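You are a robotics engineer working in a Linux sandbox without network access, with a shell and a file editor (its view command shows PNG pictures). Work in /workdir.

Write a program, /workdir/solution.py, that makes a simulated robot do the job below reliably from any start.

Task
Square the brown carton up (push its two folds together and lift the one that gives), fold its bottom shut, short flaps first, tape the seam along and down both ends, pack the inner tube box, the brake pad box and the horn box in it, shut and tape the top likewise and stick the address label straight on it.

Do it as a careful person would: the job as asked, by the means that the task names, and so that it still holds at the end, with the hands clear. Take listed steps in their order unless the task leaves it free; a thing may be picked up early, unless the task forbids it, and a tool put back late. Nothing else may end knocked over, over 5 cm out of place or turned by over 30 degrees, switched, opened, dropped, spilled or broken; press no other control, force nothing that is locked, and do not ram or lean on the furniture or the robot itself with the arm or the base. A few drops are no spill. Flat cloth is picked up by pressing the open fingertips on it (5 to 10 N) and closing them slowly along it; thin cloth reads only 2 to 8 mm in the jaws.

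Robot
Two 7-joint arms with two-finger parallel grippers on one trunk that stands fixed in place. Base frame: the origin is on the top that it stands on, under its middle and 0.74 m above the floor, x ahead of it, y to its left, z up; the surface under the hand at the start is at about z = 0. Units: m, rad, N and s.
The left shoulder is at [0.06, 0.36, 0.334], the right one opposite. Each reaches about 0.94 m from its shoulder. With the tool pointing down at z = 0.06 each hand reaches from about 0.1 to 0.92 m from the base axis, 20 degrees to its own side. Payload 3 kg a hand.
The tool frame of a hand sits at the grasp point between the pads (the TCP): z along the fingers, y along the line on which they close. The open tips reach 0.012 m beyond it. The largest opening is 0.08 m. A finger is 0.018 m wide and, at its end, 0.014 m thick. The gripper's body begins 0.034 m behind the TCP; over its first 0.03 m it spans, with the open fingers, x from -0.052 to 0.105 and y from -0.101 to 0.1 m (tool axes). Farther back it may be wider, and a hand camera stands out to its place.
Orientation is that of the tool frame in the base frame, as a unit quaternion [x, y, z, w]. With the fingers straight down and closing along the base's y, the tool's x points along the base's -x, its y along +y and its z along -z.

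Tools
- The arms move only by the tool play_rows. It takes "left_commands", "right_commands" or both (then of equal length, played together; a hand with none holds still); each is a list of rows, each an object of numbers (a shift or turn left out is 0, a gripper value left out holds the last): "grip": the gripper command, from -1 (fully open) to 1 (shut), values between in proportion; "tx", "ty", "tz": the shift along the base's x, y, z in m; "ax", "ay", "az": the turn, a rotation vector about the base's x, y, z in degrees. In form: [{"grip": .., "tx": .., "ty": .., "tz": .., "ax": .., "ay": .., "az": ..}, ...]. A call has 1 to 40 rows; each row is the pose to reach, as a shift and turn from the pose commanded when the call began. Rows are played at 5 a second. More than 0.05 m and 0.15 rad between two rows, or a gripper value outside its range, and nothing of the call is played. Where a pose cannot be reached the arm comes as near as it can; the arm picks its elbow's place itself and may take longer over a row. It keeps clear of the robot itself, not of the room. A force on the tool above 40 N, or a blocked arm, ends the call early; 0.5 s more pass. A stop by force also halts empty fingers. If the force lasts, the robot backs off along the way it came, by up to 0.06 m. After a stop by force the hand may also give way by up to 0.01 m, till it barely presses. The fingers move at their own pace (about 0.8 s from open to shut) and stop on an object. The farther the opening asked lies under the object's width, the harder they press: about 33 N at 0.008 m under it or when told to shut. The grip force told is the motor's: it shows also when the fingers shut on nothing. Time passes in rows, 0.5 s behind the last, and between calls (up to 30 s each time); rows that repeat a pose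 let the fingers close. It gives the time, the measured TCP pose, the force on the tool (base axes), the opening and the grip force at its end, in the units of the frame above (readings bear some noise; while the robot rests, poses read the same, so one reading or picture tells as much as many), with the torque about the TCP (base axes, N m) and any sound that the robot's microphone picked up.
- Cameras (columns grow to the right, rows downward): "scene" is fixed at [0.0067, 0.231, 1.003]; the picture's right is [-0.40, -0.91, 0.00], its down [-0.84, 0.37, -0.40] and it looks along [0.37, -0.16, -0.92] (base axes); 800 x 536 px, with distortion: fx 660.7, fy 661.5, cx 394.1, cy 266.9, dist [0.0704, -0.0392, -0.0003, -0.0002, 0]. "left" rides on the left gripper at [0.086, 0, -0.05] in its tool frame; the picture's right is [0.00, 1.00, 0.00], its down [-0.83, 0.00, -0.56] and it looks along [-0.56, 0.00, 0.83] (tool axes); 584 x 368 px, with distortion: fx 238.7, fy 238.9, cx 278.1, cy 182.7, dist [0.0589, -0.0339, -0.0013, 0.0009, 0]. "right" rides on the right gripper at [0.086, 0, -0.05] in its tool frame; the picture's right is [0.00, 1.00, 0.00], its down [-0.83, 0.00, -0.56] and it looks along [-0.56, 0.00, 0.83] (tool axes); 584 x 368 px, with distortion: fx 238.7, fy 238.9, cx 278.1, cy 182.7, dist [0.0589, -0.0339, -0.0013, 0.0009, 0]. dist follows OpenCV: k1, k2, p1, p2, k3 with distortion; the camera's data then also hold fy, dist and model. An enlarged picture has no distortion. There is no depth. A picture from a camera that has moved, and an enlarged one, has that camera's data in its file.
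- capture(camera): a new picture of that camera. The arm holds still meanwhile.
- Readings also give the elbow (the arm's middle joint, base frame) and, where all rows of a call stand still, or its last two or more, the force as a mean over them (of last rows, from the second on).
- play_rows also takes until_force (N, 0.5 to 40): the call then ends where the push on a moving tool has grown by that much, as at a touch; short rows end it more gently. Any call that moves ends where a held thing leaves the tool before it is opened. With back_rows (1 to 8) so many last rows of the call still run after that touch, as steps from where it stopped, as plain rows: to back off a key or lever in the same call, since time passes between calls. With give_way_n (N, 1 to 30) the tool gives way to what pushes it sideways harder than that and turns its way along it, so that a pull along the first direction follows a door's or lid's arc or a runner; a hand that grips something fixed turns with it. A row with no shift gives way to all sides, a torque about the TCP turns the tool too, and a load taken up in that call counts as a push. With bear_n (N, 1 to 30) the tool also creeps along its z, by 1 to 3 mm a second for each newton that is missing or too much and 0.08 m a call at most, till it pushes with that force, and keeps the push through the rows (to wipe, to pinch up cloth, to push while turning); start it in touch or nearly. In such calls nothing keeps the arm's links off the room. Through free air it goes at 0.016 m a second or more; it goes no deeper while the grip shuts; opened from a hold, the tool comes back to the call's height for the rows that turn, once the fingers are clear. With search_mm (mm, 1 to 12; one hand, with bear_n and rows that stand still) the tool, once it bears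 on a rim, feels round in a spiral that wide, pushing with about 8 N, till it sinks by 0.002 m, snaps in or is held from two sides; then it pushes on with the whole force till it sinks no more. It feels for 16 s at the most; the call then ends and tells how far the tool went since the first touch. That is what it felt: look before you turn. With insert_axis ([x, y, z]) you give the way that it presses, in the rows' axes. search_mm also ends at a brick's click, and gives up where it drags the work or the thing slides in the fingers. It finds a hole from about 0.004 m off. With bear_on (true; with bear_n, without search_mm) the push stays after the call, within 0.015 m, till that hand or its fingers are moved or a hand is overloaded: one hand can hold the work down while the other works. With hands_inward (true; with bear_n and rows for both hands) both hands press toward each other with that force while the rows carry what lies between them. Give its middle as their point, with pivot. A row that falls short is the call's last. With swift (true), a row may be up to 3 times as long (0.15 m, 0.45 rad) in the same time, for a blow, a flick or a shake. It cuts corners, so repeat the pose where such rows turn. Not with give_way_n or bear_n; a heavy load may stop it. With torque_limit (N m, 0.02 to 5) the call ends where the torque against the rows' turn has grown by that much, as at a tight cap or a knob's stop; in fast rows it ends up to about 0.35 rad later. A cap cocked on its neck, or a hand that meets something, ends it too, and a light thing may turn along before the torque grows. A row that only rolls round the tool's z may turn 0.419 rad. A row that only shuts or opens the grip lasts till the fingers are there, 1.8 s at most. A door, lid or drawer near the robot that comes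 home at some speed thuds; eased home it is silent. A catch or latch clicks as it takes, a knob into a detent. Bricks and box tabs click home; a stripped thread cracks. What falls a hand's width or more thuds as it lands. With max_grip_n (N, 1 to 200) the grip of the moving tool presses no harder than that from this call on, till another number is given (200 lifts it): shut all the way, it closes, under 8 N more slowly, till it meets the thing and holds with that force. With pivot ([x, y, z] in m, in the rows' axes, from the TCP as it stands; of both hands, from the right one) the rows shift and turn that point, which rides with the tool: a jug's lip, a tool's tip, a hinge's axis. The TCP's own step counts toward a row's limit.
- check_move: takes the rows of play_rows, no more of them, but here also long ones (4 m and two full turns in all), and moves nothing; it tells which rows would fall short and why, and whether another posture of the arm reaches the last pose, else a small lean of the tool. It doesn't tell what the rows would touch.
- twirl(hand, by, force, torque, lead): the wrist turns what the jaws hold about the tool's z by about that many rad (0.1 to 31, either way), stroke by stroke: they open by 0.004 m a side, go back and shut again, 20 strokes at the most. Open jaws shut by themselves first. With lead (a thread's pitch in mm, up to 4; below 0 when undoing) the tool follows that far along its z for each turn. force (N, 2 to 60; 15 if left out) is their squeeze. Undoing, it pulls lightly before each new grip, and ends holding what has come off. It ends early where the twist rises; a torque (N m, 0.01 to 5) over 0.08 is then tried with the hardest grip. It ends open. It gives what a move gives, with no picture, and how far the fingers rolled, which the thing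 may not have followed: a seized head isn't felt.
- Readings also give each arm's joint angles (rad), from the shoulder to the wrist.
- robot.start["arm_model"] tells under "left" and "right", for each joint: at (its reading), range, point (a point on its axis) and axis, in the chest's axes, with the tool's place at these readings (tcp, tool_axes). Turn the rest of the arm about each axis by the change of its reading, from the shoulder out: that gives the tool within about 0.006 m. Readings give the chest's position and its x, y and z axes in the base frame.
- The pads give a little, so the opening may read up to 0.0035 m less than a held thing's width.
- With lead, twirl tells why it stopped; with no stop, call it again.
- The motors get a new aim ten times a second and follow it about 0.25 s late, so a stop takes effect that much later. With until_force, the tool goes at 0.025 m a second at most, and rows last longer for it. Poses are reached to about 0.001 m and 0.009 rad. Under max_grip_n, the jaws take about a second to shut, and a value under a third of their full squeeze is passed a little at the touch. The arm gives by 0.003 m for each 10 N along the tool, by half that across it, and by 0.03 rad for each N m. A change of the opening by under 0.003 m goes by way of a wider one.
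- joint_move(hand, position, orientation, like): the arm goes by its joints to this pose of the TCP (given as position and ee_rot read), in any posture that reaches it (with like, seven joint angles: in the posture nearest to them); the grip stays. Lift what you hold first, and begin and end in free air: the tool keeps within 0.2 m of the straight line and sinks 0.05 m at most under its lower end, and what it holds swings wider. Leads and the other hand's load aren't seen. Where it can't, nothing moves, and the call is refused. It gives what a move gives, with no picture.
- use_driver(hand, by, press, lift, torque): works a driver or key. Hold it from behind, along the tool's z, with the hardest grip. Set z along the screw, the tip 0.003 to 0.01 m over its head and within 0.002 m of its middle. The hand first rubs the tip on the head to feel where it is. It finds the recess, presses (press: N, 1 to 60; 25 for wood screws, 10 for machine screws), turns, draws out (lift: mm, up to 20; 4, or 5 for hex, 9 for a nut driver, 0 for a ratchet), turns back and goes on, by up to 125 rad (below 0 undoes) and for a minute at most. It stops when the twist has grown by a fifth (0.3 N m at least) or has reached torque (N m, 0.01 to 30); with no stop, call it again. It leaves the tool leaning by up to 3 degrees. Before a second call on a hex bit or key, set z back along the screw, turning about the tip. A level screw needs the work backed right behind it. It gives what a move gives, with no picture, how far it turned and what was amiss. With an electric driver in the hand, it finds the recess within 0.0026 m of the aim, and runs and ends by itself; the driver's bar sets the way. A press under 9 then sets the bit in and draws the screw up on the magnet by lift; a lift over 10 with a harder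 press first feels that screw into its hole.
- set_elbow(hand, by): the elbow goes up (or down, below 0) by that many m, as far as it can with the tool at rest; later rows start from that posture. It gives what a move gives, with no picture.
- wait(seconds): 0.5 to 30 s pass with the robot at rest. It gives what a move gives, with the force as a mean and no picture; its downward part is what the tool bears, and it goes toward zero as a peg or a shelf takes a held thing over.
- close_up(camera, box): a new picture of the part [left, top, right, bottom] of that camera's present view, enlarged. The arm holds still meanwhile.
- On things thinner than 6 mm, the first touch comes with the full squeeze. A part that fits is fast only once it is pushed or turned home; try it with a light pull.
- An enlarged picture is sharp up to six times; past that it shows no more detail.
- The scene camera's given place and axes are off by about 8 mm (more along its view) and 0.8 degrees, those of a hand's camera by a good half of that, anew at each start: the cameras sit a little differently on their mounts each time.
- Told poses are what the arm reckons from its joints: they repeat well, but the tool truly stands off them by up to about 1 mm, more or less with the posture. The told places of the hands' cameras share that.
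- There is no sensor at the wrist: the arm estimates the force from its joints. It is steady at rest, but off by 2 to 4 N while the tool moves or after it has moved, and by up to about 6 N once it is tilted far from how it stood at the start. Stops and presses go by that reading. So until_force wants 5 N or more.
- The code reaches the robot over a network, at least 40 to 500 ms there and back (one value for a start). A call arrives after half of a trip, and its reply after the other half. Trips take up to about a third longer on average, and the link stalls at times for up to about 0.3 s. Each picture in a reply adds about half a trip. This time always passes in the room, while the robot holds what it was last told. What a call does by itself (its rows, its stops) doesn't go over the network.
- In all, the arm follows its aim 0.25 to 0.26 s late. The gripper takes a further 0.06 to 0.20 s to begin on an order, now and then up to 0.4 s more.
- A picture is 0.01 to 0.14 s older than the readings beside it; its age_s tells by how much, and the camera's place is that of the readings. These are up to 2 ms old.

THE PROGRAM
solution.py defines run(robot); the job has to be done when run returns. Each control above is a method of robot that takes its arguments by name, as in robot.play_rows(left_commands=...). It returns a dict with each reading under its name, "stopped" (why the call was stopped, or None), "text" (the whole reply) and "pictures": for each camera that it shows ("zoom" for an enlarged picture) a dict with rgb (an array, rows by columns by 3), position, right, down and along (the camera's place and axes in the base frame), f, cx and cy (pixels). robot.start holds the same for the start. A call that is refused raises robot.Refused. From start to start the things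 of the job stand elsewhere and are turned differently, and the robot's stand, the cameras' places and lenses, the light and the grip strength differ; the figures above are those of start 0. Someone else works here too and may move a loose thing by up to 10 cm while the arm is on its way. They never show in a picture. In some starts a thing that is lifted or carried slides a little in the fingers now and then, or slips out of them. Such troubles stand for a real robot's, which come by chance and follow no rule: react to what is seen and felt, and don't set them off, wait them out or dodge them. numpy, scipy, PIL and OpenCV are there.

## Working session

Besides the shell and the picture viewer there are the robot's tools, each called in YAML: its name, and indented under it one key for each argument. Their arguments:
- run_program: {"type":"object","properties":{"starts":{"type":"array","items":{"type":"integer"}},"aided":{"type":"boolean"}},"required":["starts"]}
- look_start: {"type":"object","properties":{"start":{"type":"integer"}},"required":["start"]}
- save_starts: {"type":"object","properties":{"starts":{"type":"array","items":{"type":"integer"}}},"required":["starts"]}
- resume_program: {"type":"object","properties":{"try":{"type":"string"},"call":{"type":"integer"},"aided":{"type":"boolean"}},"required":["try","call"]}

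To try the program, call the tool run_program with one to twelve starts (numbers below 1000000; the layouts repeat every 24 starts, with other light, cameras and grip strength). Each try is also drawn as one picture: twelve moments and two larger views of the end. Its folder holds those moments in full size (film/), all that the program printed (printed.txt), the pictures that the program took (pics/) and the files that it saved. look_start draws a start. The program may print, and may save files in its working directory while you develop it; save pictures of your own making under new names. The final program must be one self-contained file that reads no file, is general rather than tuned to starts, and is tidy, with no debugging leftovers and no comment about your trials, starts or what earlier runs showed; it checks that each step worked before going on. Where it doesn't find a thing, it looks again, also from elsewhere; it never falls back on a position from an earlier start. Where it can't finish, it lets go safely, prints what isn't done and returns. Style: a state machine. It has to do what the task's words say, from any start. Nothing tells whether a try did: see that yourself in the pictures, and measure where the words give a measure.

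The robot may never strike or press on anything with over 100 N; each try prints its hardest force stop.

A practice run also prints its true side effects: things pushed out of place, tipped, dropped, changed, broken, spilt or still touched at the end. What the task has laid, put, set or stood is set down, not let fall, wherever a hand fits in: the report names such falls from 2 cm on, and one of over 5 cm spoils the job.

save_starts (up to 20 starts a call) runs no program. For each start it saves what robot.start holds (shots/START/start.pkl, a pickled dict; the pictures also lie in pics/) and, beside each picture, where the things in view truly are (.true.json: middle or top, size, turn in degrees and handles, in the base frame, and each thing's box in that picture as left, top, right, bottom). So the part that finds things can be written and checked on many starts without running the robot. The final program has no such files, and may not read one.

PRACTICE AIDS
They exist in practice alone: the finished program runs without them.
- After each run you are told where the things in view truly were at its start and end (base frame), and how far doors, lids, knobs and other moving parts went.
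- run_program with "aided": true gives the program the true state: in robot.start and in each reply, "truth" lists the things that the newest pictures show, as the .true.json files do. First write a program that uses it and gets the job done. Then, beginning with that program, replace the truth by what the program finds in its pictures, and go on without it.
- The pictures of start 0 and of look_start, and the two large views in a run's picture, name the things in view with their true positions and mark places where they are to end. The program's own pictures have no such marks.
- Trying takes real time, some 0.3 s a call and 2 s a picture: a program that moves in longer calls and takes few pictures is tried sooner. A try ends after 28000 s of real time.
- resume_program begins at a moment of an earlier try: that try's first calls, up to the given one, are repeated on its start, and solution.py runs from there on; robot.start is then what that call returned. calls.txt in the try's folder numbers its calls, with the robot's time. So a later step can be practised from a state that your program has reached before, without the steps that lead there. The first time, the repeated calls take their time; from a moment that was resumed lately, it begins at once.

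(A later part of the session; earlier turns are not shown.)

```bash
cd /workdir; cat src/core.py src/nav.py
```

```text
import collections
import contextlib
import copy
import itertools
import math

import cv2
import numpy as np
from scipy.ndimage import map_coordinates
from scipy.spatial.transform import Rotation as Rot

X, Y, Z = np.eye(3)
HANDS = ("left", "right")
OPEN, SHUT = -1.0, 1.0
rad = math.radians


def vec(*a):
    return np.array(a, float)


def unit(v):
    v = np.asarray(v, float)
    return v / np.linalg.norm(v)


def turn(axis, angle):
    return Rot.from_rotvec(unit(axis) * angle).as_matrix()


def rotvec(R):
    return Rot.from_matrix(R).as_rotvec()


def tool(z, x):
    """Tool axes with the fingers along z and the camera's side toward x."""
    z = unit(z)
    x = unit(np.asarray(x, float) - z * np.dot(x, z))
    return np.column_stack([x, np.cross(z, x), z])


def lean(side, tilt, x):
    """Axes of a tool that points down and leans by tilt degrees toward side."""
    return tool(-Z * math.cos(rad(tilt)) - side * math.sin(rad(tilt)), x)


def heading(degrees):
    return vec(math.cos(rad(degrees)), math.sin(rad(degrees)), 0)


def gap(width):
    """The gripper command for this opening."""
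    return float(np.clip(1 - width / 0.04, -1, 1))


class Pose:
    def __init__(self, p, R, grip=None):
        self.p, self.R, self.grip = np.array(p, float), np.array(R, float), grip

    def moved(self, d, grip=None):
        return Pose(self.p + d, self.R, grip)

    def on(self, p, R):
        """This pose, given in the frame (p, R), in the base frame."""
        return Pose(p + R @ self.p, R @ self.R, self.grip)

    def toward(self, other, t):
        R = Rot.from_rotvec(rotvec(other.R @ self.R.T) * t).as_matrix() @ self.R
        return Pose(self.p + (other.p - self.p) * t, R, other.grip)


CAM_AT = vec(0.086, 0, -0.05)
CAM_AXES = Rot.from_matrix(np.array([[0, 1, 0], [-0.827, 0, -0.5622], [-0.5622, 0, 0.827]]).T).as_matrix()


def view_pose(target, side, tilt, distance, high=0):
    """The tool pose from which the hand's camera sees target, high degrees above the picture's middle.

    The camera stands off the vertical through target by tilt degrees toward side.
    """
    along, right = lean(side, tilt + high, side)[:, 2], np.cross(side, Z)
    R = np.column_stack([right, np.cross(along, right), along]) @ CAM_AXES.T
    return Pose(target - distance * lean(side, tilt, side)[:, 2] - R @ CAM_AT, R)


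class Arms:
    """Both arms, commanded by poses in the base frame."""

    def __init__(self, robot):
        self.robot = robot
        self.reply = robot.start
        self.heard = ""
        self.aim = {h: self.pose(h) for h in HANDS}

    def pose(self, hand):
        return Pose(self.reply[hand + "_position"], Rot.from_quat(self.reply[hand + "_ee_rot"]).as_matrix())

    def force(self, hand):
        return np.array(self.reply[hand + "_wrist_force"])

    def width(self, hand):
        return self.reply[hand + "_width"]

    def joints(self, hand):
        return np.array(self.reply[hand + "_joint angles"])

    def sync(self, *hands):
        for h in hands or HANDS:
            self.aim[h] = self.pose(h)

    def rows(self, hand, poses):
        start, out = self.aim[hand], []
        for q in poses:
            row = dict(zip(("tx", "ty", "tz"), map(float, q.p - start.p)))
            row.update(zip(("ax", "ay", "az"), map(float, np.degrees(rotvec(q.R @ start.R.T)))))
            if q.grip is not None:
                row["grip"] = float(q.grip)
            out.append(row)
        return out

    def play(self, paths, **options):
        """Play one pose a row; gives why it stopped, or None."""
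        count = len(next(iter(paths.values())))
        for i in range(0, count, 40):
            args = {h + "_commands": self.rows(h, p[i:i + 40]) for h, p in paths.items()}
            self.reply = self.robot.play_rows(**args, **options)
            self.heard += str(self.reply.get("heard", ""))
            if self.reply["stopped"]:
                self.sync()
                return self.reply["stopped"]
            short = [key for key in self.reply if "out of reach" in key]
            if short:
                self.sync(*paths)
                return short[0]
            for h, p in paths.items():
                self.aim[h] = p[i:i + 40][-1]
        return None

    def move(self, step=0.04, spin=0.13, hold=0, left=None, right=None, **options):
        """Go through waypoints on straight lines, both hands in step."""
        ways = {h: w if isinstance(w, list) else [w] for h, w in (("left", left), ("right", right)) if w is not None}
        paths = dense({h: [self.aim[h]] + w for h, w in ways.items()}, step, spin)
        paths = {h: p[1:] + p[-1:] * hold for h, p in paths.items()}
        return self.play(paths, **options)

    def grip(self, hand, value, **options):
        return self.play({hand: [self.aim[hand].moved(0, value)]}, **options)

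    def wait(self, seconds):
        self.reply = self.robot.wait(seconds=seconds)

    def swing(self, hand, pose, like=None):
        args = dict(hand=hand, position=pose.p.tolist(), orientation=Rot.from_matrix(pose.R).as_quat().tolist())
        if like is not None:
            args["like"] = [float(a) for a in like]
        self.reply = self.robot.joint_move(**args)
        self.aim[hand] = self.pose(hand) if self.reply["stopped"] else Pose(pose.p, pose.R)
        return self.reply["stopped"]


class Trouble(Exception):
    """A step did not work."""


def other(hand):
    return HANDS[hand == "left"]


def swept(hand, track, load=()):
    centres, radii, _ = balls(hand, track, load)
    return centres.reshape(-1, 3), np.tile(radii, len(track))


def nearest(postures, chains):
    return np.linalg.norm(postures[:, None] - np.array([chain[-1] for chain in chains]), axis=-1).argmin(1)


class Mover(Arms):
    """Arms that know the room: they choose postures and swing between them without touching anything."""

    def __init__(self, robot):
        super().__init__(robot)
        self.blocks = {}
        self.load = {h: [] for h in HANDS}
        self.busy = set()
        self.random = np.random.default_rng(0)

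    def others(self, hand):
        h = other(hand)
        return balls(h, self.joints(h), self.load[h] + FINGER_BALLS)[:2]

    def free_room(self, hand, q):
        """The room (..., kinds) that postures leave in free air, fingers and load included."""
        load = self.load[hand] + FINGER_BALLS
        c, r, k = balls(hand, q, load)
        room = clearances(hand, q, self.blocks, self.others(hand), load, free=True)
        room["joints"], room["self"] = room["joints"] + 0.02, room["self"] + 0.01
        return np.stack(list(room.values()) + [(c[..., k > 0, 2] - r[k > 0]).min(-1)], -1)

    def fit(self, hand, path, blocks, others, until, later):
        """Some unlike ways (steps, n, 7) for an arm to follow a tool path, and the room that each leaves."""
        q = postures(hand, path[0], 0.06)
        q = q[least(clearances(hand, q, blocks, others, self.load[hand])) > -0.02] if len(q) else q
        if not len(q):
            return None, np.full(1, -1.0)
        track = follow(hand, q, path)
        room = clearances(hand, track, blocks, others, self.load[hand])
        if others is not None:
            room["other arm"][until:] = 1
        if later:
            room["later"] = np.tile(clearances(hand, track[-1], {}, later)["other arm"], (len(path), 1))
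        strides = np.array([max(0.2, stride(a, b)) for a, b in zip(path[:1] + path, path)])
        room["pace"] = 0.08 * (0.75 - np.abs(np.diff(track, axis=0, prepend=track[:1])).max(-1) / strides[:, None])
        room = least(room).min(0)
        keep = []
        for i in np.argsort(-room):
            if len(keep) < 12 and all(np.abs(q[i] - q[k]).max() > 0.12 for k in keep):
                keep.append(i)
        return track[:, keep], room[keep]

    def choose(self, options, touching=(), instead=None, enough=0.025, tries=12, shared=None, later=None,
               idle=PARKED):
        """The best of several plans, each a tool path for one hand or both; earlier plans win a tie.

        Gives the room that it leaves, the plan and the postures along it. The fingers may touch the
        things named in touching, and instead replaces blocks (None: leaves one out). A busy arm stays
        where it is, with shared for only so many waypoints; an idle one is taken to be in the posture idle.
        later gives, for a hand, the balls of the other arm's next work, which it has to end clear of.
        """
        blocks = {name: block for name, block in {**self.blocks, **(instead or {})}.items() if block is not None}
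        ranked = [(min([3 * min(hand_room(w, blocks, touching).values()) for w in dense(plan).values()]
                       + [1.5 * hands_apart(plan)]), plan) for plan in options]
        ranked.sort(key=lambda entry: -min(entry[0], enough))
        best = (-1.0, None, None)
        for limit, plan in ranked[:tries]:
            if min(limit, enough) <= best[0]:
                break
            tracks, room, cost = {}, np.full((1, 1), limit), 0
            for hand, path in dense(plan).items():
                others = None if other(hand) in plan else self.others(hand) if other(hand) in self.busy \
                    else balls(other(hand), idle, FINGER_BALLS)[:2]
                until = len(dense({hand: plan[hand][:shared]})[hand])
                tracks[hand], margin = self.fit(hand, path, blocks, others, until, (later or {}).get(hand))
                shape = (-1, 1) if hand == "left" else (1, -1)
                room = np.minimum(room, margin.reshape(shape))
                if room.max() <= best[0]:
                    break
                cost = cost + np.linalg.norm(tracks[hand][0] - self.joints(hand), axis=1).reshape(shape)
            else:
                if len(plan) > 1:
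                    apart = arms_apart(tracks["left"][:, :, None], tracks["right"][:, None], self.load)
                    room = np.minimum(room, apart.min(0))
                pick = np.unravel_index((np.minimum(room, enough) + 0.2 * room - 0.0008 * cost).argmax(), room.shape)
                if room[pick] > best[0]:
                    best = (min(room[pick], enough), plan, {h: t[:, pick[HANDS.index(h)]] for h, t in tracks.items()})
        return best

    def line_free(self, hand, a, b, need):
        """Whether straight joint paths from a to b (both (..., 7)) leave the room needed."""
        t = np.linspace(0, 1, 25).reshape((-1,) + (1,) * max(np.ndim(a), np.ndim(b)))
        q = a + (b - a) * t
        tcp = links(q)[-1][0]
        stray = np.linalg.norm(tcp - tcp[0] - (tcp[-1] - tcp[0]) * t, axis=-1).max(0) > 0.19
        sinks = tcp[..., 2].min(0) < np.minimum(tcp[0, ..., 2], tcp[-1, ..., 2]) - 0.045
        return ~stray & ~sinks & (self.free_room(hand, q) >= need).all((0, -1))

    def route(self, hand, goal, wish):
        """Postures to swing through, the goal last: two trees of straight legs grow till they meet."""
        start = self.joints(hand)
        need = np.minimum(wish, self.free_room(hand, np.array([start, goal])).min(0) - 0.003)
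        if self.line_free(hand, start, goal, need):
            return [goal]
        trees = [[[start]], [[goal]]]
        for i in range(80):
            grown, facing = trees[i % 2], trees[1 - i % 2]
            need = np.minimum(need, wish + 0.005 - i / 4000)
            aims = start + (goal - start) * self.random.uniform(0, 1, (40, 1))
            aims = np.clip(aims + self.random.normal(0, 0.5 + i / 80, (40, 7)), JOINT_LO + 0.1, JOINT_HI - 0.1)
            stems = [grown[k] for k in nearest(aims, grown)]
            roots = np.array([chain[-1] for chain in stems])
            tips = roots + (aims - roots) * self.random.uniform(0.1, 0.7, (40, 1))
            good = self.line_free(hand, roots, tips, need) & (self.free_room(hand, tips) > need + 0.005).all(-1)
            new = [stems[k] + [tips[k]] for k in np.flatnonzero(good)]
            if not new:
                continue
            grown += new
            mates = [facing[k] for k in nearest(tips[good], facing)]
            met = self.line_free(hand, tips[good], np.array([chain[-1] for chain in mates]), need)
            found = [self.shorten(hand, (new[k] + mates[k][::-1])[::-1 if i % 2 else 1], need)
                     for k in np.flatnonzero(met)[:5]]
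            if found:
                return min(found, key=lambda c: np.linalg.norm(np.diff(c, axis=0), axis=1).sum() + len(c))[1:]
        return None

    def shorten(self, hand, chain, need):
        out, i = [chain[0]], 0
        while i < len(chain) - 1:
            free = self.line_free(hand, chain[i], np.array(chain[i + 1:]), need)
            i += 1 + max(np.flatnonzero(free), default=0)
            out.append(chain[i])
        return out

    def sweep(self, hand, pose, goal):
        """One straight swing of the joints; in halves where the robot refuses the whole."""
        try:
            self.check(self.swing(hand, pose, goal))
        except self.robot.Refused:
            if np.abs(goal - self.joints(hand)).max() < 0.5:
                raise
            half = (goal + self.joints(hand)) / 2
            self.sweep(hand, forward(hand, half), half)
            self.sweep(hand, pose, goal)

    def travel(self, hand, pose, goal):
        """Swing through free air to a pose, in the posture goal."""
        if np.abs(goal - self.joints(hand)).max() < 0.25 and np.linalg.norm(pose.p - self.aim[hand].p) < 0.03:
            return self.go(**{hand: pose.moved(0)})
        for wish in (0.028, 0.04, 0.05, 0.025):
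            chain = self.route(hand, goal, wish)
            try:
                for q in chain or ():
                    self.sweep(hand, pose if q is chain[-1] else forward(hand, q), q)
                if chain:
                    return
            except self.robot.Refused:
                self.sync(hand)
            if other(hand) not in self.busy and not self.parked(other(hand)):
                self.busy.add(hand)
                try:
                    self.park(other(hand))
                finally:
                    self.busy.discard(hand)
            else:
                self.move(**{hand: self.aim[hand].moved(0.03 * Z)})
        raise Trouble("the %s arm finds no way" % hand)

    def check(self, stop):
        if stop:
            raise Trouble(stop)

    def go(self, **how):
        """A move that has to reach its end."""
        self.check(self.move(**how))

    def parked(self, hand):
        return np.abs(self.joints(hand) - PARKED).max() < 0.2

    def park(self, hand):
        if not self.parked(hand):
            self.travel(hand, forward(hand, PARKED), PARKED)

    def enter(self, plan, tracks):
        """Bring the hands to the start of a plan, the one first that has more room there."""
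        room = {h: ball_gap(*balls(h, t[::3], self.load[h])[:2], *self.others(h)) for h, t in tracks.items()}
        order = sorted(plan, key=lambda h: -room[h][0])
        first = order[0]
        if other(first) not in self.busy and (room[first][0] if len(plan) > 1 else room[first].min()) < 0.05:
            self.park(other(first))
        self.travel(first, plan[first][0], tracks[first][0])
        if len(plan) > 1:
            self.busy.add(first)
            try:
                self.travel(order[1], plan[order[1]][0], tracks[order[1]][0])
            finally:
                self.busy.discard(first)
        if any(path[0].grip is not None for path in plan.values()):
            self.play({h: [self.aim[h].moved(0, path[0].grip)] for h, path in plan.items()})

    def playable(self, plan, count=None):
        """Whether the robot itself expects to get through a plan's first waypoints from where it stands."""
        count = count or max(map(len, plan.values()))
        rows = {h + "_commands": self.rows(h, (path + path[-1:] * count)[:count]) for h, path in plan.items()}
        return not any("fall short" in key for key in self.robot.check_move(**rows))

    def approach(self, options, need=0.0, **limits):
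        """Go to the start of the best plan, in postures that can follow it; gives that plan."""
        for _ in range(4):
            room, plan, tracks = self.choose(options, **limits)
            if room < need:
                break
            self.enter(plan, tracks)
            if room > 0.014 or self.playable(plan, limits.get("shared")):
                return plan
            options = [option for option in options if option is not plan]
        raise Trouble("it is out of reach")
```

```bash
cd /workdir; cat src/job.py | sed -n 1,300p
```

```text
SPOT = vec(0.274, 0, 0)
WORK_ZONE = np.stack(np.meshgrid(np.arange(0.15, 0.43, 0.02), np.arange(-0.225, 0.22, 0.02), 0.02), -1).reshape(-1, 3)
NOTHING = np.zeros((0, 3))
# The angles that the flaps are bent to, and those at which they come to rest.
SPREAD = {"long": (106, -53), "short": (120, -62)}
OVERFOLD = ((132, 68), (122, 59))
# The seconds for which a fold is held, so that its crease sets.
CREASING = 5
# The roller's press, which alone keeps the carton from following the tape while the left hand changes its hold.
ROLLER_PRESS = 16
# The legs of a drag; it meets the thing slowly.
DRAGGING = (2, 0.025), (3, 0.003), (5, 0.008), (6, 0.025)
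# The state to go back to when one has failed, if not the same.
RETRY = {"square": "make_room", "tape": "fold_long", "check_tape": "fold_long"}
MOST_STEPS = 70


def room_to(blocks, points):
    return min(block.distance(points).min() for block in blocks)


def hand_points(plan):
    finger = np.concatenate([FINGER_SKIN, FINGER_SKIN @ MIRROR, HAND_SKIN])
    return np.concatenate([pose.p + finger @ pose.R.T for path in plan.values() for pose in path])


class Handler(Looker):
    """The ways of handling things that several steps share."""

    def __init__(self, robot):
        super().__init__(robot)
        self.held, self.holding = {}, {}
        self.gun_home = self.handle_seen = None

    def begin(self, name, options, need=0.0, **limits):
        """Go to the start of the best plan for work on a thing, and make sure that the thing is still there."""
        plan = self.approach(options, need, **limits)
        self.confirm(name, list(plan))
        return plan

    def begin_on_carton(self, options, whole=False, **limits):
        instead = {"carton": self.carton.body() if whole else None}
        return self.begin("carton", options, -0.005, touching=("carton",), instead=instead, **limits)

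    def follow(self, plan, *legs):
        """Play a plan in legs: the waypoint that each ends before, the length of its steps, the seconds to stay."""
        first = 1
        for last, step, *stay in legs:
            paths = {h: path[first:last] for h, path in plan.items() if path[first:last]}
            self.go(**paths, step=step, spin=min(0.13, 7 * step), hold=1)
            if stay:
                self.wait(*stay)
            first = last

    def expect(self, carton, *others):
        """Look whether the carton is now as expected, or like one of the others."""
        self.note("carton", carton)
        return self.find("carton", others=others)

    def centre(self, spot=SPOT, within=0.012):
        """Shift the carton to the spot if it is not there."""
        carton = self.carton
        turned = carton.yaw + math.pi / 2
        if abs(carton.p[0] - spot[0]) > within or abs(carton.p[1] - spot[1]) > 0.025 or abs(turned) > 0.07:
            goal = carton.resting(spot, turn(Z, -turned) @ carton.R)
            self.follow(self.begin_on_carton(shift_plans(carton, goal)), (2, 0.02), (3, 0.006), (-1, 0.008), (None, 0.03))
            self.expect(goal)

    def grasp(self, hand, name, load, widths):
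        self.grip(hand, SHUT)
        if not widths[0] < self.width(hand) < widths[1]:
            self.grip(hand, OPEN)
            raise Trouble("the fingers missed the " + name)
        thing, pose = self.things[name], self.aim[hand]
        self.held[hand], self.load[hand] = name, load
        self.holding[hand] = Pose((pose.p - thing.p) @ thing.R, thing.R.T @ pose.R)
        self.forget(name)

    def holds(self, hand):
        if self.width(hand) < 0.008:
            raise Trouble("the %s has slipped out" % self.held[hand])

    def release(self, hand, grip):
        self.holds(hand)
        self.grip(hand, grip)
        self.load[hand] = []
        del self.held[hand]

    def pick_box(self, name, grasps, hands=HANDS):
        """Pick a box up; gives the hand."""
        thing = self.things[name]
        (hand, path), = self.begin(name, pick_plans(thing, grasps, hands), touching=(name,), tries=250, enough=0.015).items()
        self.go(**{hand: path[1:]}, step=0.015, hold=1)
        self.grasp(hand, name, BOX_LOAD, (0.024, 0.076))
        self.go(**{hand: [pose.moved(0) for pose in path[1::-1]]}, step=0.02)
        self.holds(hand)
        return hand

    def packable(self, name, thing, margin):
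        """Whether a box that stands like this can be picked up when its turn comes, with the open carton at the spot."""
        instead = dict.fromkeys(list(PACKING)[:list(PACKING).index(name) + 1])
        if self.carton.end == 0:
            flaps = {kind: rest for kind, (_, rest) in SPREAD.items()}
            instead["carton"] = Carton(SPOT + 0.015 * Y, UPRIGHT).folded(**flaps).block()
        plans = pick_plans(thing, [(0, PACKING[name][3], 0)])
        return self.choose(plans, instead=instead, enough=margin + 0.001)[0] > margin

    def free_places(self, name, keep_clear, spacing):
        """Places on the bare table for a box, the nearest first."""
        box = self.things[name]
        grid = np.stack(np.meshgrid(np.arange(0.12, 0.67, 0.025), np.arange(-0.7, 0.72, 0.025), box.p[2]), -1).reshape(-1, 3)
        for hand in HANDS:
            grid = grid[np.linalg.norm((grid - SHOULDER[hand])[:, :2], axis=1) > 0.25]
        for block in self.gun_home.blocks("gun").values():
            grid = grid[np.min([block.distance(grid + d * Y) for d in (0, 0.06, 0.12, 0.18)], 0) > 0.09]
        others = [block for key, block in self.blocks.items() if key not in ("leaflet", "carton")]
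        for p in sorted(grid[self.blocks["leaflet"].distance(grid) > 0.13], key=lambda p: np.linalg.norm(p - box.p)):
            for yaw in (0, 90, 45, 135):
                place = box.placed(p, turn(Z, rad(yaw)))
                points = place.points()
                if place.block().distance(keep_clear).min() > 0.02 and room_to(others, points) > spacing and self.on_table(points):
                    yield place

    def set_box_down(self, hand, keep_clear):
        """Set the held box on a free place from which it can be packed; failing that, within the other hand's reach."""
        name, hold = self.held[hand], self.holding[hand]
        for clear, spacing, suits in ((keep_clear, 0.045, lambda place: self.packable(name, place, 0.018)),
                                      (keep_clear, 0.025, lambda place: self.packable(name, place, 0.012)),
                                      (keep_clear, 0.025, lambda place: self.packable(name, place, 0.007)),
                                      (self.carton.points(), 0.045, lambda place: self.ease(place, (other(hand),), 12) > 0.014)):
            for place in self.free_places(name, clear, spacing):
                poses = [hold.on(place.p + 0.001 * Z, turn(Z, end) @ place.R) for end in (0, math.pi)]
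                room, plan, tracks = self.choose([{hand: lifted(hand, pose)[::-1] + [pose]} for pose in poses], enough=0.016)
                if room > 0.015 and suits(place):
                    self.enter(plan, tracks)
                    self.move(**{hand: plan[hand][1:]}, step=0.012, hold=1)
                    self.release(hand, OPEN)
                    self.note(name, place)
                    return self.go(**{hand: plan[hand][1::-1]}, step=0.02)
        raise Trouble("there is no free place for the " + name)

    def ease(self, box, hands, tries=60):
        """The room that these hands have to pick a box up."""
        own = {name: None for name in BOXES if self.things[name] is box}
        return self.choose(pick_plans(box, any_grasps(box), hands), instead=own, enough=0.015, tries=tries)[0]

    def draw_out(self, name):
        """Slide a box by its top to where a grasp fits, away from the nearer arm's base."""
        box = self.things[name]
        out = min((box.p - shoulder for shoulder in SHOULDER.values()), key=np.linalg.norm)
        self.forget(name)
        goals = [box.placed(box.p + far * heading(way), box.R) for far in (0.04, 0.07, 0.1) for way in range(0, 360, 30)
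                 if heading(way) @ out > -0.02]
        goals = [goal for goal in goals if self.on_table(goal.points())
                 and room_to(self.blocks.values(), np.linspace(box.points(), goal.points(), 4)) > 0.008]
        goal = max([box] + goals, key=lambda goal: self.ease(goal, HANDS, 40))
        self.note(name, box)
        if goal is not box:
            plans = drag_plans(box, goal, [(box.p[2] - 0.002) * Z], SHUT)
            self.follow(self.begin(name, plans, touching=(name,), tries=48), *DRAGGING)
            self.note(name, goal)
        return self.find(name, ("left",))

    def move_box(self, names, keep_clear):
        """Move the one of these boxes that is the easiest to get at."""
        name = max(names, key=lambda name: self.ease(self.things[name], HANDS))
        box = self.find(name, ("left",))
        if self.ease(box, HANDS, 250) < 0.011:
            box = self.draw_out(name)
        hands = HANDS[:1] if self.ease(box, HANDS[:1], 24) > 0.014 else HANDS
        self.set_box_down(self.pick_box(name, any_grasps(box), hands), keep_clear)

    def gun_in_reach(self, gun, margin, idle=HOLDING):
        """Whether the right hand can pick the gun up from there while the left one holds the carton."""
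        instead = {**gun.blocks("gun"), "carton": None}
        return self.choose([{"right": gun_path(gun)}], gun.solids, instead, margin + 0.001, idle=idle)[0] > margin

    def fetch_gun(self, hand):
        gun = self.things["gun"]
        path = self.begin("gun", [{hand: gun_path(gun)}], -0.005, touching=gun.solids)[hand]
        self.go(**{hand: path[1]}, step=0.02, hold=1)
        self.grasp(hand, "gun", GUN_LOAD, (0.012, 0.028))
        self.handle_seen = self.handle_width(hand, GRIP)
        self.go(**{hand: path[2]}, step=0.01)
        self.go(**{hand: path[3]}, step=0.02)
        self.holds(hand)

    def gun_places(self, keep_clear):
        """Free places for the gun that leave these points clear, those nearest to its first place first."""
        shifts = itertools.product(np.arange(-0.024, 0.13, 0.012), np.arange(0.024, -0.25, -0.012))
        taken = np.concatenate([thing.points() for name, thing in self.things.items() if name != "gun"] + [keep_clear])
        for shift in sorted(shifts, key=np.linalg.norm):
            place = self.gun_home.varied((*shift, 0))
            if room_to(place.blocks("gun").values(), taken) > 0.012 and self.on_table(place.points()):
                yield place

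    def at_home(self, gun, reach):
        middles = [thing.at(-0.14, 0.05, 0) for thing in (gun, self.gun_home)]
        return np.linalg.norm(middles[0] - middles[1]) < reach and abs(gun.yaw - self.gun_home.yaw) < 0.4

    def home_places(self):
        return list(itertools.takewhile(lambda place: self.at_home(place, 0.035), self.gun_places(NOTHING)))

    def lay_gun(self, hand, keep_clear=None):
        """Lay the gun down in its own place; failing that, or with points to keep clear, where it is easy to pick up."""
        easy = (place for place in self.gun_places(NOTHING if keep_clear is None else keep_clear)
                if self.gun_in_reach(place, 0.014, HOLDING if hand == "right" else PARKED))
        for group in (self.home_places() if keep_clear is None else [], easy, easy, easy):
            places = list(itertools.islice(group, 25))
            plans = gun_down_plans(hand, places)
            room, plan, tracks = self.choose(plans, enough=0.012, tries=25)
            if room > 0.004:
                self.enter(plan, tracks)
                self.follow(plan, (2, 0.02))
                self.move(**{hand: plan[hand][2]}, step=0.006, hold=1)
                self.release(hand, OPEN)
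                self.note("gun", places[plans.index(plan)])
                return self.go(**{hand: plan[hand][3]})
        raise Trouble("there is no free place for the gun")

    def park_gun(self, keep_clear):
        """Where the gun lies too near the right arm's base, the left hand first brings it within reach."""
        hand = "right" if self.gun_in_reach(self.find("gun", ("right",)), 0.004, PARKED) else "left"
        self.fetch_gun(hand)
        self.lay_gun(hand, keep_clear if hand == "right" else NOTHING)

    def pull_in(self, plans_for, **limits):
        """Shift the carton toward the robot if the leaflet leaves no room for the plans that come next."""
        cartons = [self.carton] + [self.carton.resting(x * X, self.carton.R) for x in (0.262, 0.25) if x < self.carton.p[0]]
        rooms = [self.choose(plans_for(carton), instead={"carton": None}, enough=0.01, **limits)[0] for carton in cartons]
        if np.argmax(rooms):
            self.centre(cartons[np.argmax(rooms)].p, 0.004)

    def hold_carton(self):
        """The left hand holds the carton down behind the gun."""
        u, plans = self.carton.along, []
        for tilt, camera in itertools.product((0, 15), (u, -u)):
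            press = touch(self.carton.top(-0.06), Z, lean(-u, tilt, camera), OPEN)
            plans.append({"left": [raised(press, height) for height in (0.07, 0.01, -0.004)]})
        plan = self.approach(plans, -0.005, instead={"carton": self.carton.body()})
        self.follow(plan, (2, 0.02))
        self.move(left=plan["left"][2], step=0.003, hold=1)

    def flaps_shut(self, hands, *others):
        """Whether both long flaps are seen to be shut, and not sprung back."""
        shut = self.carton.folded(short=90, long=90)
        self.note("carton", shut)
        sprung = [shut.folded(long=pair) for pair in ((48, 90), (90, 48), (48, 48))]
        return self.find("carton", hands, [*sprung, *others]).pair("long").min() > 75

    def lift(self, hand, height=0.09):
        self.busy.discard(hand)
        return self.move(**{hand: self.aim[hand].moved(height * Z)}, step=0.02)


class Job(Handler):
    """The state machine: each state does one step, checks it and gives the name of the next."""

    def __init__(self, robot):
        super().__init__(robot)
        self.to_pack = list(PACKING)
        self.lost = []
        self.stuck = None

    def survey(self):
        self.blocks = {"leaflet": solid((0.53, -0.4, 0), (0.75, 0.3, 0.27)), "things": solid((0, -0.6, 0), (0.65, 0.8, 0.1))}
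        self.go(**{h: self.aim[h].moved(max(0.01, 0.38 - self.aim[h].p[2]) * Z, OPEN) for h in HANDS})
        self.survey_table()
        self.gun_home = self.things["gun"]
        return "make_room"

    def squaring_places(self):
        """Places for the flat carton, the cheapest first, each with a plan, the points to be clear and what is on them."""
        carton, movable = self.carton, {"gun": 0.5, **dict.fromkeys(BOXES, 0.12)}
        places = [carton.resting((x, y, 0), LYING) for x in (0.33, 0.315, 0.345, 0.3)
                  for y in np.arange(-0.18, 0.17, 0.015)]
        places += [carton] * bool(0.3 < carton.p[0] < 0.37 and abs(carton.yaw + math.pi / 2) < 0.12)
        crowding = {name for name in movable if room_to(self.things[name].blocks(name).values(), WORK_ZONE) < 0.004}
        crowding |= {name for name in BOXES if not self.packable(name, self.things[name], 0.006)}
        crowding |= set() if self.gun_in_reach(self.things["gun"], 0.009) else {"gun"}
        found = []
        for place in places:
            dragged = [stage.points() for stage in carton.between(place, 3)[1:] if place is not carton]
            for cost, shift, plan in square_plans(place):
                points = np.concatenate([hand_points({h: path[2:-2:2] for h, path in plan.items()}),
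                                         overfolded(place, shift).points()] + dragged)
                blocking = crowding | {name for name, thing in self.things.items()
                                       if name != "carton" and room_to(thing.blocks(name).values(), points) < 0.007}
                if all(name in movable for name in blocking):
                    cost += sum(movable[name] for name in blocking) + 0.5 * abs(place.p[1] + 0.08 - shift)
                    cost += (place is not carton) * (0.1 + 0.5 * np.linalg.norm(place.p - carton.p))
                    found.append((cost + abs(place.p[0] - 0.335), place, plan, points, sorted(blocking)))
        return [entry[1:] for entry in sorted(found, key=lambda entry: entry[0])]

    def make_room(self):
        """Move what is in the way, and bring the flat carton to where both folds can be reached."""
        if self.carton.corner > 10:
            return "square"
```

```bash
cd /workdir; cat src/job.py | sed -n 300,600p
```

```text
            return "square"
        for place, plan, points, blocking in self.squaring_places():
            gone = {key: None for name in blocking + ["carton"] for key in self.things[name].blocks(name)}
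            keep_clear = np.concatenate([points, WORK_ZONE])
            if self.choose([plan], instead=gone)[0] > 0.008 and ("gun" not in blocking or any(self.gun_places(keep_clear))):
                break
        else:
            raise Trouble("there is no room to square the carton up")
        boxes = [name for name in blocking if name in BOXES]
        if boxes:
            self.move_box(boxes, keep_clear)
        elif blocking:
            self.park_gun(keep_clear)
        elif place is not self.carton:
            spots = [vec(along, across, 0.0058 - place.p[2]) for along in (0, 0.07, -0.07) for across in (0, 0.07)]
            self.follow(self.begin_on_carton(drag_plans(self.carton, place, spots, OPEN), tries=200), *DRAGGING)
            if np.linalg.norm(self.expect(place, self.carton).p - place.p) > 0.015:
                raise Trouble("the flat carton did not follow the fingers")
            return "square"
        return "make_room" if blocking else "square"

    def square(self):
        carton = self.carton
        others = [block for name, block in self.blocks.items() if name != "carton"]
        options = sorted(square_plans(carton), key=lambda o: o[0] + 0.5 * abs(carton.p[1] + 0.08 - o[1]))
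        options = [option for option in options if room_to(others, overfolded(carton, option[1]).points()) > 0.002]
        plan = self.begin_on_carton([plan for _, _, plan in options], enough=0.015)
        shift = next(shift for _, shift, option in options if option is plan)
        self.follow(plan, (2, 0.03), (3, 0.01), (4, 0.003))
        if min(self.force("left") @ -carton.along, self.force("right") @ carton.along) < 3 and carton.corner < 10:
            raise Trouble("the fingers missed the folds")
        lifted = len(plan["left"])
        self.follow({h: path[3:] for h, path in plan.items()}, (lifted - 4, 0.006), (lifted - 3, 0.03),
                    (lifted + 1, 0.006, CREASING), (None, 0.015))
        middle = carton.p + (shift - 0.08 * math.cos(rad(carton.corner))) * carton.along
        others = [Carton(middle + 0.08 * math.cos(rad(a)) * carton.along, carton.R, a) for a in (FLAT, 20, 45, 65)]
        if self.expect(Carton(middle, carton.R, 86), *others).corner < 78:
            raise Trouble("the carton did not stay square")
        return "invert"

    def quarter_turn(self, R, places, leans):
        start = self.carton
        options = [(goal, plan) for goal in (start.resting(x * X, R) for x in places)
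                   for plan in turn_plans(start, goal, leans)]
        plan = self.begin_on_carton([plan for _, plan in options], tries=20, enough=0.02)
        self.follow(plan, (2, 0.02), (3, 0.006), (4, 0.01), (-6, 0.02), (-2, 0.007), (-1, 0.008), (None, 0.03))
        self.turned(next(goal for goal, option in options if option is plan), start)

    def turned(self, goal, start):
        if abs(self.expect(goal, start).R[2] @ goal.R[2]) < 0.9:
            raise Trouble("the carton did not turn over")

    def invert(self):
        if not self.carton.standing:
            self.quarter_turn(INVERTED, SPOT[:1], (0, 10, 20, -10))
        return "spread_long"

    def spread(self, kind):
        till, rest = SPREAD[kind]
        plan = self.begin_on_carton(spread_plans(self.carton, kind, till), whole=True)
        self.follow(plan, (2, 0.02), (9, 0.005, CREASING), (None, 0.015))
        if self.expect(self.carton.folded(**{kind: rest}), self.carton).pair(kind).max() > rest + 15:
            raise Trouble("the %s flaps did not stay open" % kind)

    def spread_long(self):
        self.centre()
        self.spread("long")
        return "spread_short" if self.carton.end and self.to_pack else "fold_short"

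    def spread_short(self):
        self.centre()
        self.spread("short")
        return "pack"

    def fold_short(self):
        till, rest = OVERFOLD[self.carton.end]
        plan = self.begin_on_carton(short_plans(self.carton, till), whole=True)
        self.follow(plan, (2, 0.02), (-2, 0.005, CREASING), (None, 0.02))
        if self.expect(self.carton.folded(short=rest), self.carton).pair("short").min() < 40:
            raise Trouble("the short flaps did not stay in")
        return "fold_long"

    def fold_long(self):
        self.centre()
        self.pull_in(lambda carton: [{"right": sum(tape_legs(carton).values(), [])}])
        carton = self.carton
        limits = dict(touching=("carton",), instead={"carton": carton.body()})
        gun_ways = [self.choose([{"right": path}], GUN.solids, limits["instead"], shared=7, idle=HOLDING)[2]
                    for path in (gun_path(self.things["gun"]), sum(tape_legs(carton).values(), []))]
        if not all(gun_ways):
            raise Trouble("the gun is out of reach")
        later = {"left": swept("right", np.concatenate([way["right"][:10] for way in gun_ways]), GUN_LOAD)}
        near = self.choose(near_plans(carton), later=later, **limits)[2]
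        plan = self.begin_on_carton(far_plans(carton), whole=True, later={"right": near and swept("left", near["left"])})
        self.follow(plan, (2, 0.01), (11, 0.004), (None, 0.025))
        self.busy = {"right"}
        plan = self.approach(near_plans(carton), -0.005, later=later, **limits)
        self.follow(plan, (2, 0.02), (-3, 0.004), (-1, 0.01), (None, 0.003))
        self.note("carton", carton.folded(short=90, long=90))
        self.busy = {"left"}
        self.go(right=self.aim["right"].moved(0.08 * Z + 0.04 * X), step=0.02)
        if not self.flaps_shut(("right",), carton.folded(short=90)):
            raise Trouble("the long flaps did not close")
        return "tape"

    def tape(self):
        self.find("gun", ("right",))
        self.fetch_gun("right")
        legs = tape_legs(self.carton)
        self.approach([{"right": sum(legs.values(), [])}], -0.015, shared=7, instead={"carton": self.carton.body()})
        droop = 0.8 * (1 - self.handle_seen / max(self.handle_width("right", GRIP), 0.001))
        if abs(droop) > 0.25:
            raise Trouble("the gun has turned in the fingers")
        grip = Pose(GRIP.p, turn(Y, -droop) @ GRIP.R)
        legs = tape_legs(self.carton, grip)
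        self.go(right=legs["come"], step=0.02, hold=3)
        free, self.heard = self.force("right"), ""
        for deeper in (0, 0.002, 0.004, 0.006):
            if "rip" not in self.heard:
                self.go(right=legs["stick"][0].moved(deeper * self.carton.along), step=0.005, hold=3)
        self.go(right=legs["climb"], step=0.008, hold=3)
        if "rip" not in self.heard:
            raise Trouble("the tape did not take hold")
        for _ in range(3):
            excess = self.force("right")[2] - free[2] - ROLLER_PRESS
            if abs(excess) > 4:
                grip.p[0] -= excess / 4500
                legs = tape_legs(self.carton, grip)
                self.go(right=legs["climb"][-1], hold=3)
        self.busy = {"right"}
        self.lift("left")
        self.park("left")
        self.go(right=legs["cross"], step=0.01, spin=0.05, hold=2)
        self.hold_carton()
        self.go(right=legs["descend"], step=0.006, spin=0.05, hold=1)
        self.go(right=legs["cut"], step=0.008, spin=0.04, hold=1)
        if "snap" not in self.heard:
            raise Trouble("the tape was not cut")
        self.go(right=legs["leave"], left=self.aim["left"].moved(0.08 * Z), step=0.02)
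        self.busy = set()
        self.lay_gun("right", None if self.carton.end else WORK_ZONE)
        return "check_tape"

    def check_tape(self):
        if not self.flaps_shut(HANDS):
            raise Trouble("the flaps have come open")
        self.note("carton", self.carton.folded(short=90, long=90))
        if not all(self.taped(hand) for hand in HANDS):
            raise Trouble("the tape does not cover the seam and both ends")
        return "label" if self.carton.end else "lay_down"

    def lay_down(self):
        if self.carton.standing and not self.carton.end:
            self.centre()
            self.quarter_turn(ON_BACK, (0.29, 0.31), (70, 80, 60))
        return "stand_up"

    def stand_up(self):
        if self.carton.standing:
            return "spread_long" if self.carton.end else "lay_down"
        self.pull_in(lambda carton: tip_plans(carton, carton.resting(SPOT, UPRIGHT)))
        start, goal = self.carton, self.carton.resting(SPOT, UPRIGHT)
        self.follow(self.begin_on_carton(tip_plans(start, goal)), (3, 0.015), (-2, 0.01), (None, 0.025))
        self.turned(goal, start)
        return "spread_long"

    def pack(self):
        name = self.to_pack[0]
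        if not self.packable(name, self.find(name, ("left",)), 0.003):
            self.move_box([name], WORK_ZONE)
            return "pack"
        hand = self.pick_box(name, [(0, PACKING[name][3], 0)])
        plan = self.begin("carton", pack_plans(self.carton, name, self.things[name], hand), -0.005, instead={"carton": None})
        self.follow(plan, (2, 0.025), (3, 0.01))
        self.release(hand, gap(self.width(hand) + 0.01))
        self.go(**{hand: plan[hand][1]}, step=0.01)
        self.go(**{hand: plan[hand][0]})
        self.find("carton")
        if not self.in_carton(name):
            raise Trouble("the %s is not in the carton" % name)
        self.to_pack.pop(0)
        return "pack" if self.to_pack else "fold_short"

    def label(self):
        label = self.find("label", ("left",))
        plan = self.begin("label", scoop_plans(label), -0.005, touching=label.solids, enough=0.015, tries=16)
        hand, = plan
        self.follow(plan, (2, 0.02), (8, 0.004), (9, 0.005), (None, 0.02))
        self.load[hand] = [(0, 0, z, 0.04) for z in (0.03, 0.08)]
        carton = self.carton
        plan = self.approach(lay_plans(carton, hand), -0.005, touching=("carton",), instead={"carton": carton.body()}, tries=20)
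        self.follow(plan, (5, 0.005), (6, 0.02), (7, 0.003), (10, 0.005), (None, 0.02))
        self.load[hand] = []
        across = (plan[hand][0].p - carton.p) @ carton.across
        self.stuck = self.find_stuck(LABEL.placed(carton.top(0, across, 0.001), turn(Z, carton.yaw + math.pi / 2)))
        return "press_label"

    def press_label(self):
        label = self.stuck
        plan = self.approach(press_plans(label), -0.005, touching=("carton",))
        self.follow(plan, (2, 0.02), (-1, 0.004), (None, 0.03))
        skew = math.degrees(self.find_stuck(label).yaw - self.find("carton").yaw) - 90
        if abs(skew) > 8:
            print("The label is %.0f degrees off straight." % abs(skew))
        return "put_back"

    def put_back(self):
        """Bring the gun back to its own place, from which the carton may have to give way."""
        if self.at_home(self.find("gun", ("right",)), 0.043):
            return "finish"
        self.centre(vec(0.29, max(self.gun_home.at(-0.187, 0.0335, 0)[1] + 0.27, self.carton.p[1]), 0))
        self.forget("gun")
        hand = max(HANDS[::-1], key=lambda h: min(self.choose(gun_down_plans(h, places), enough=0.008, tries=25)[0]
                                                  for places in (self.home_places(), [self.things["gun"]])))
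        self.note("gun", self.things["gun"])
        self.fetch_gun(hand)
        self.lay_gun(hand)
        if not self.at_home(self.find("gun", ("right",)), 0.043):
            raise Trouble("the gun is not back in its place")
        return "finish"

    def finish(self):
        for hand in HANDS:
            self.park(hand)
        return "done"

    def recover(self):
        """Get the hands clear, look for what they have lost, put down what they hold, and look at the carton anew."""
        for hand in HANDS:
            if hand in self.held and self.width(hand) < 0.008:
                name, pose = self.held.pop(hand), self.pose(hand)
                thing, R = self.things[name], pose.R @ self.holding[hand].R.T
                p = pose.p - R @ self.holding[hand].p
                self.note(name, thing.placed((*p[:2], thing.p[2]), turn(Z, math.atan2(R[1, 0], R[0, 0]))))
                self.lost.append(name)
            if hand not in self.held:
                self.load[hand] = []
                self.grip(hand, gap(self.width(hand) + 0.02))
        self.busy = set()
        self.move(**{h: self.aim[h].moved(0.09 * Z * (self.aim[h].p[2] < 0.4)) for h in HANDS}, step=0.02)
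        for hand, name in list(self.held.items()):
            if name == "gun":
                self.lay_gun(hand, WORK_ZONE)
            else:
                self.set_box_down(hand, WORK_ZONE)
        while self.lost:
            name = self.lost.pop()
            self.find(name, others=self.things[name].mishaps())
        if self.things:
            self.find("carton", others=self.carton.mishaps())

    def step(self, state):
        return getattr(self, state)()

    def run(self, state="survey"):
        failures, shaken = collections.Counter(), False
        for _ in range(MOST_STEPS):
            try:
                if shaken:
                    self.recover()
                state, shaken = self.step(state), False
            except (Trouble, self.robot.Refused) as trouble:
                print("%s: %s" % (state, trouble))
                failures[state] += 1
                if failures[state] > 3:
                    break
                state, shaken = RETRY.get(state, state), True
            if state == "done":
                return
        with contextlib.suppress(Trouble, self.robot.Refused):
            self.recover()
        print("Not done: the step %s and those after it." % state)


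def run(robot):
    Job(robot).run()
```

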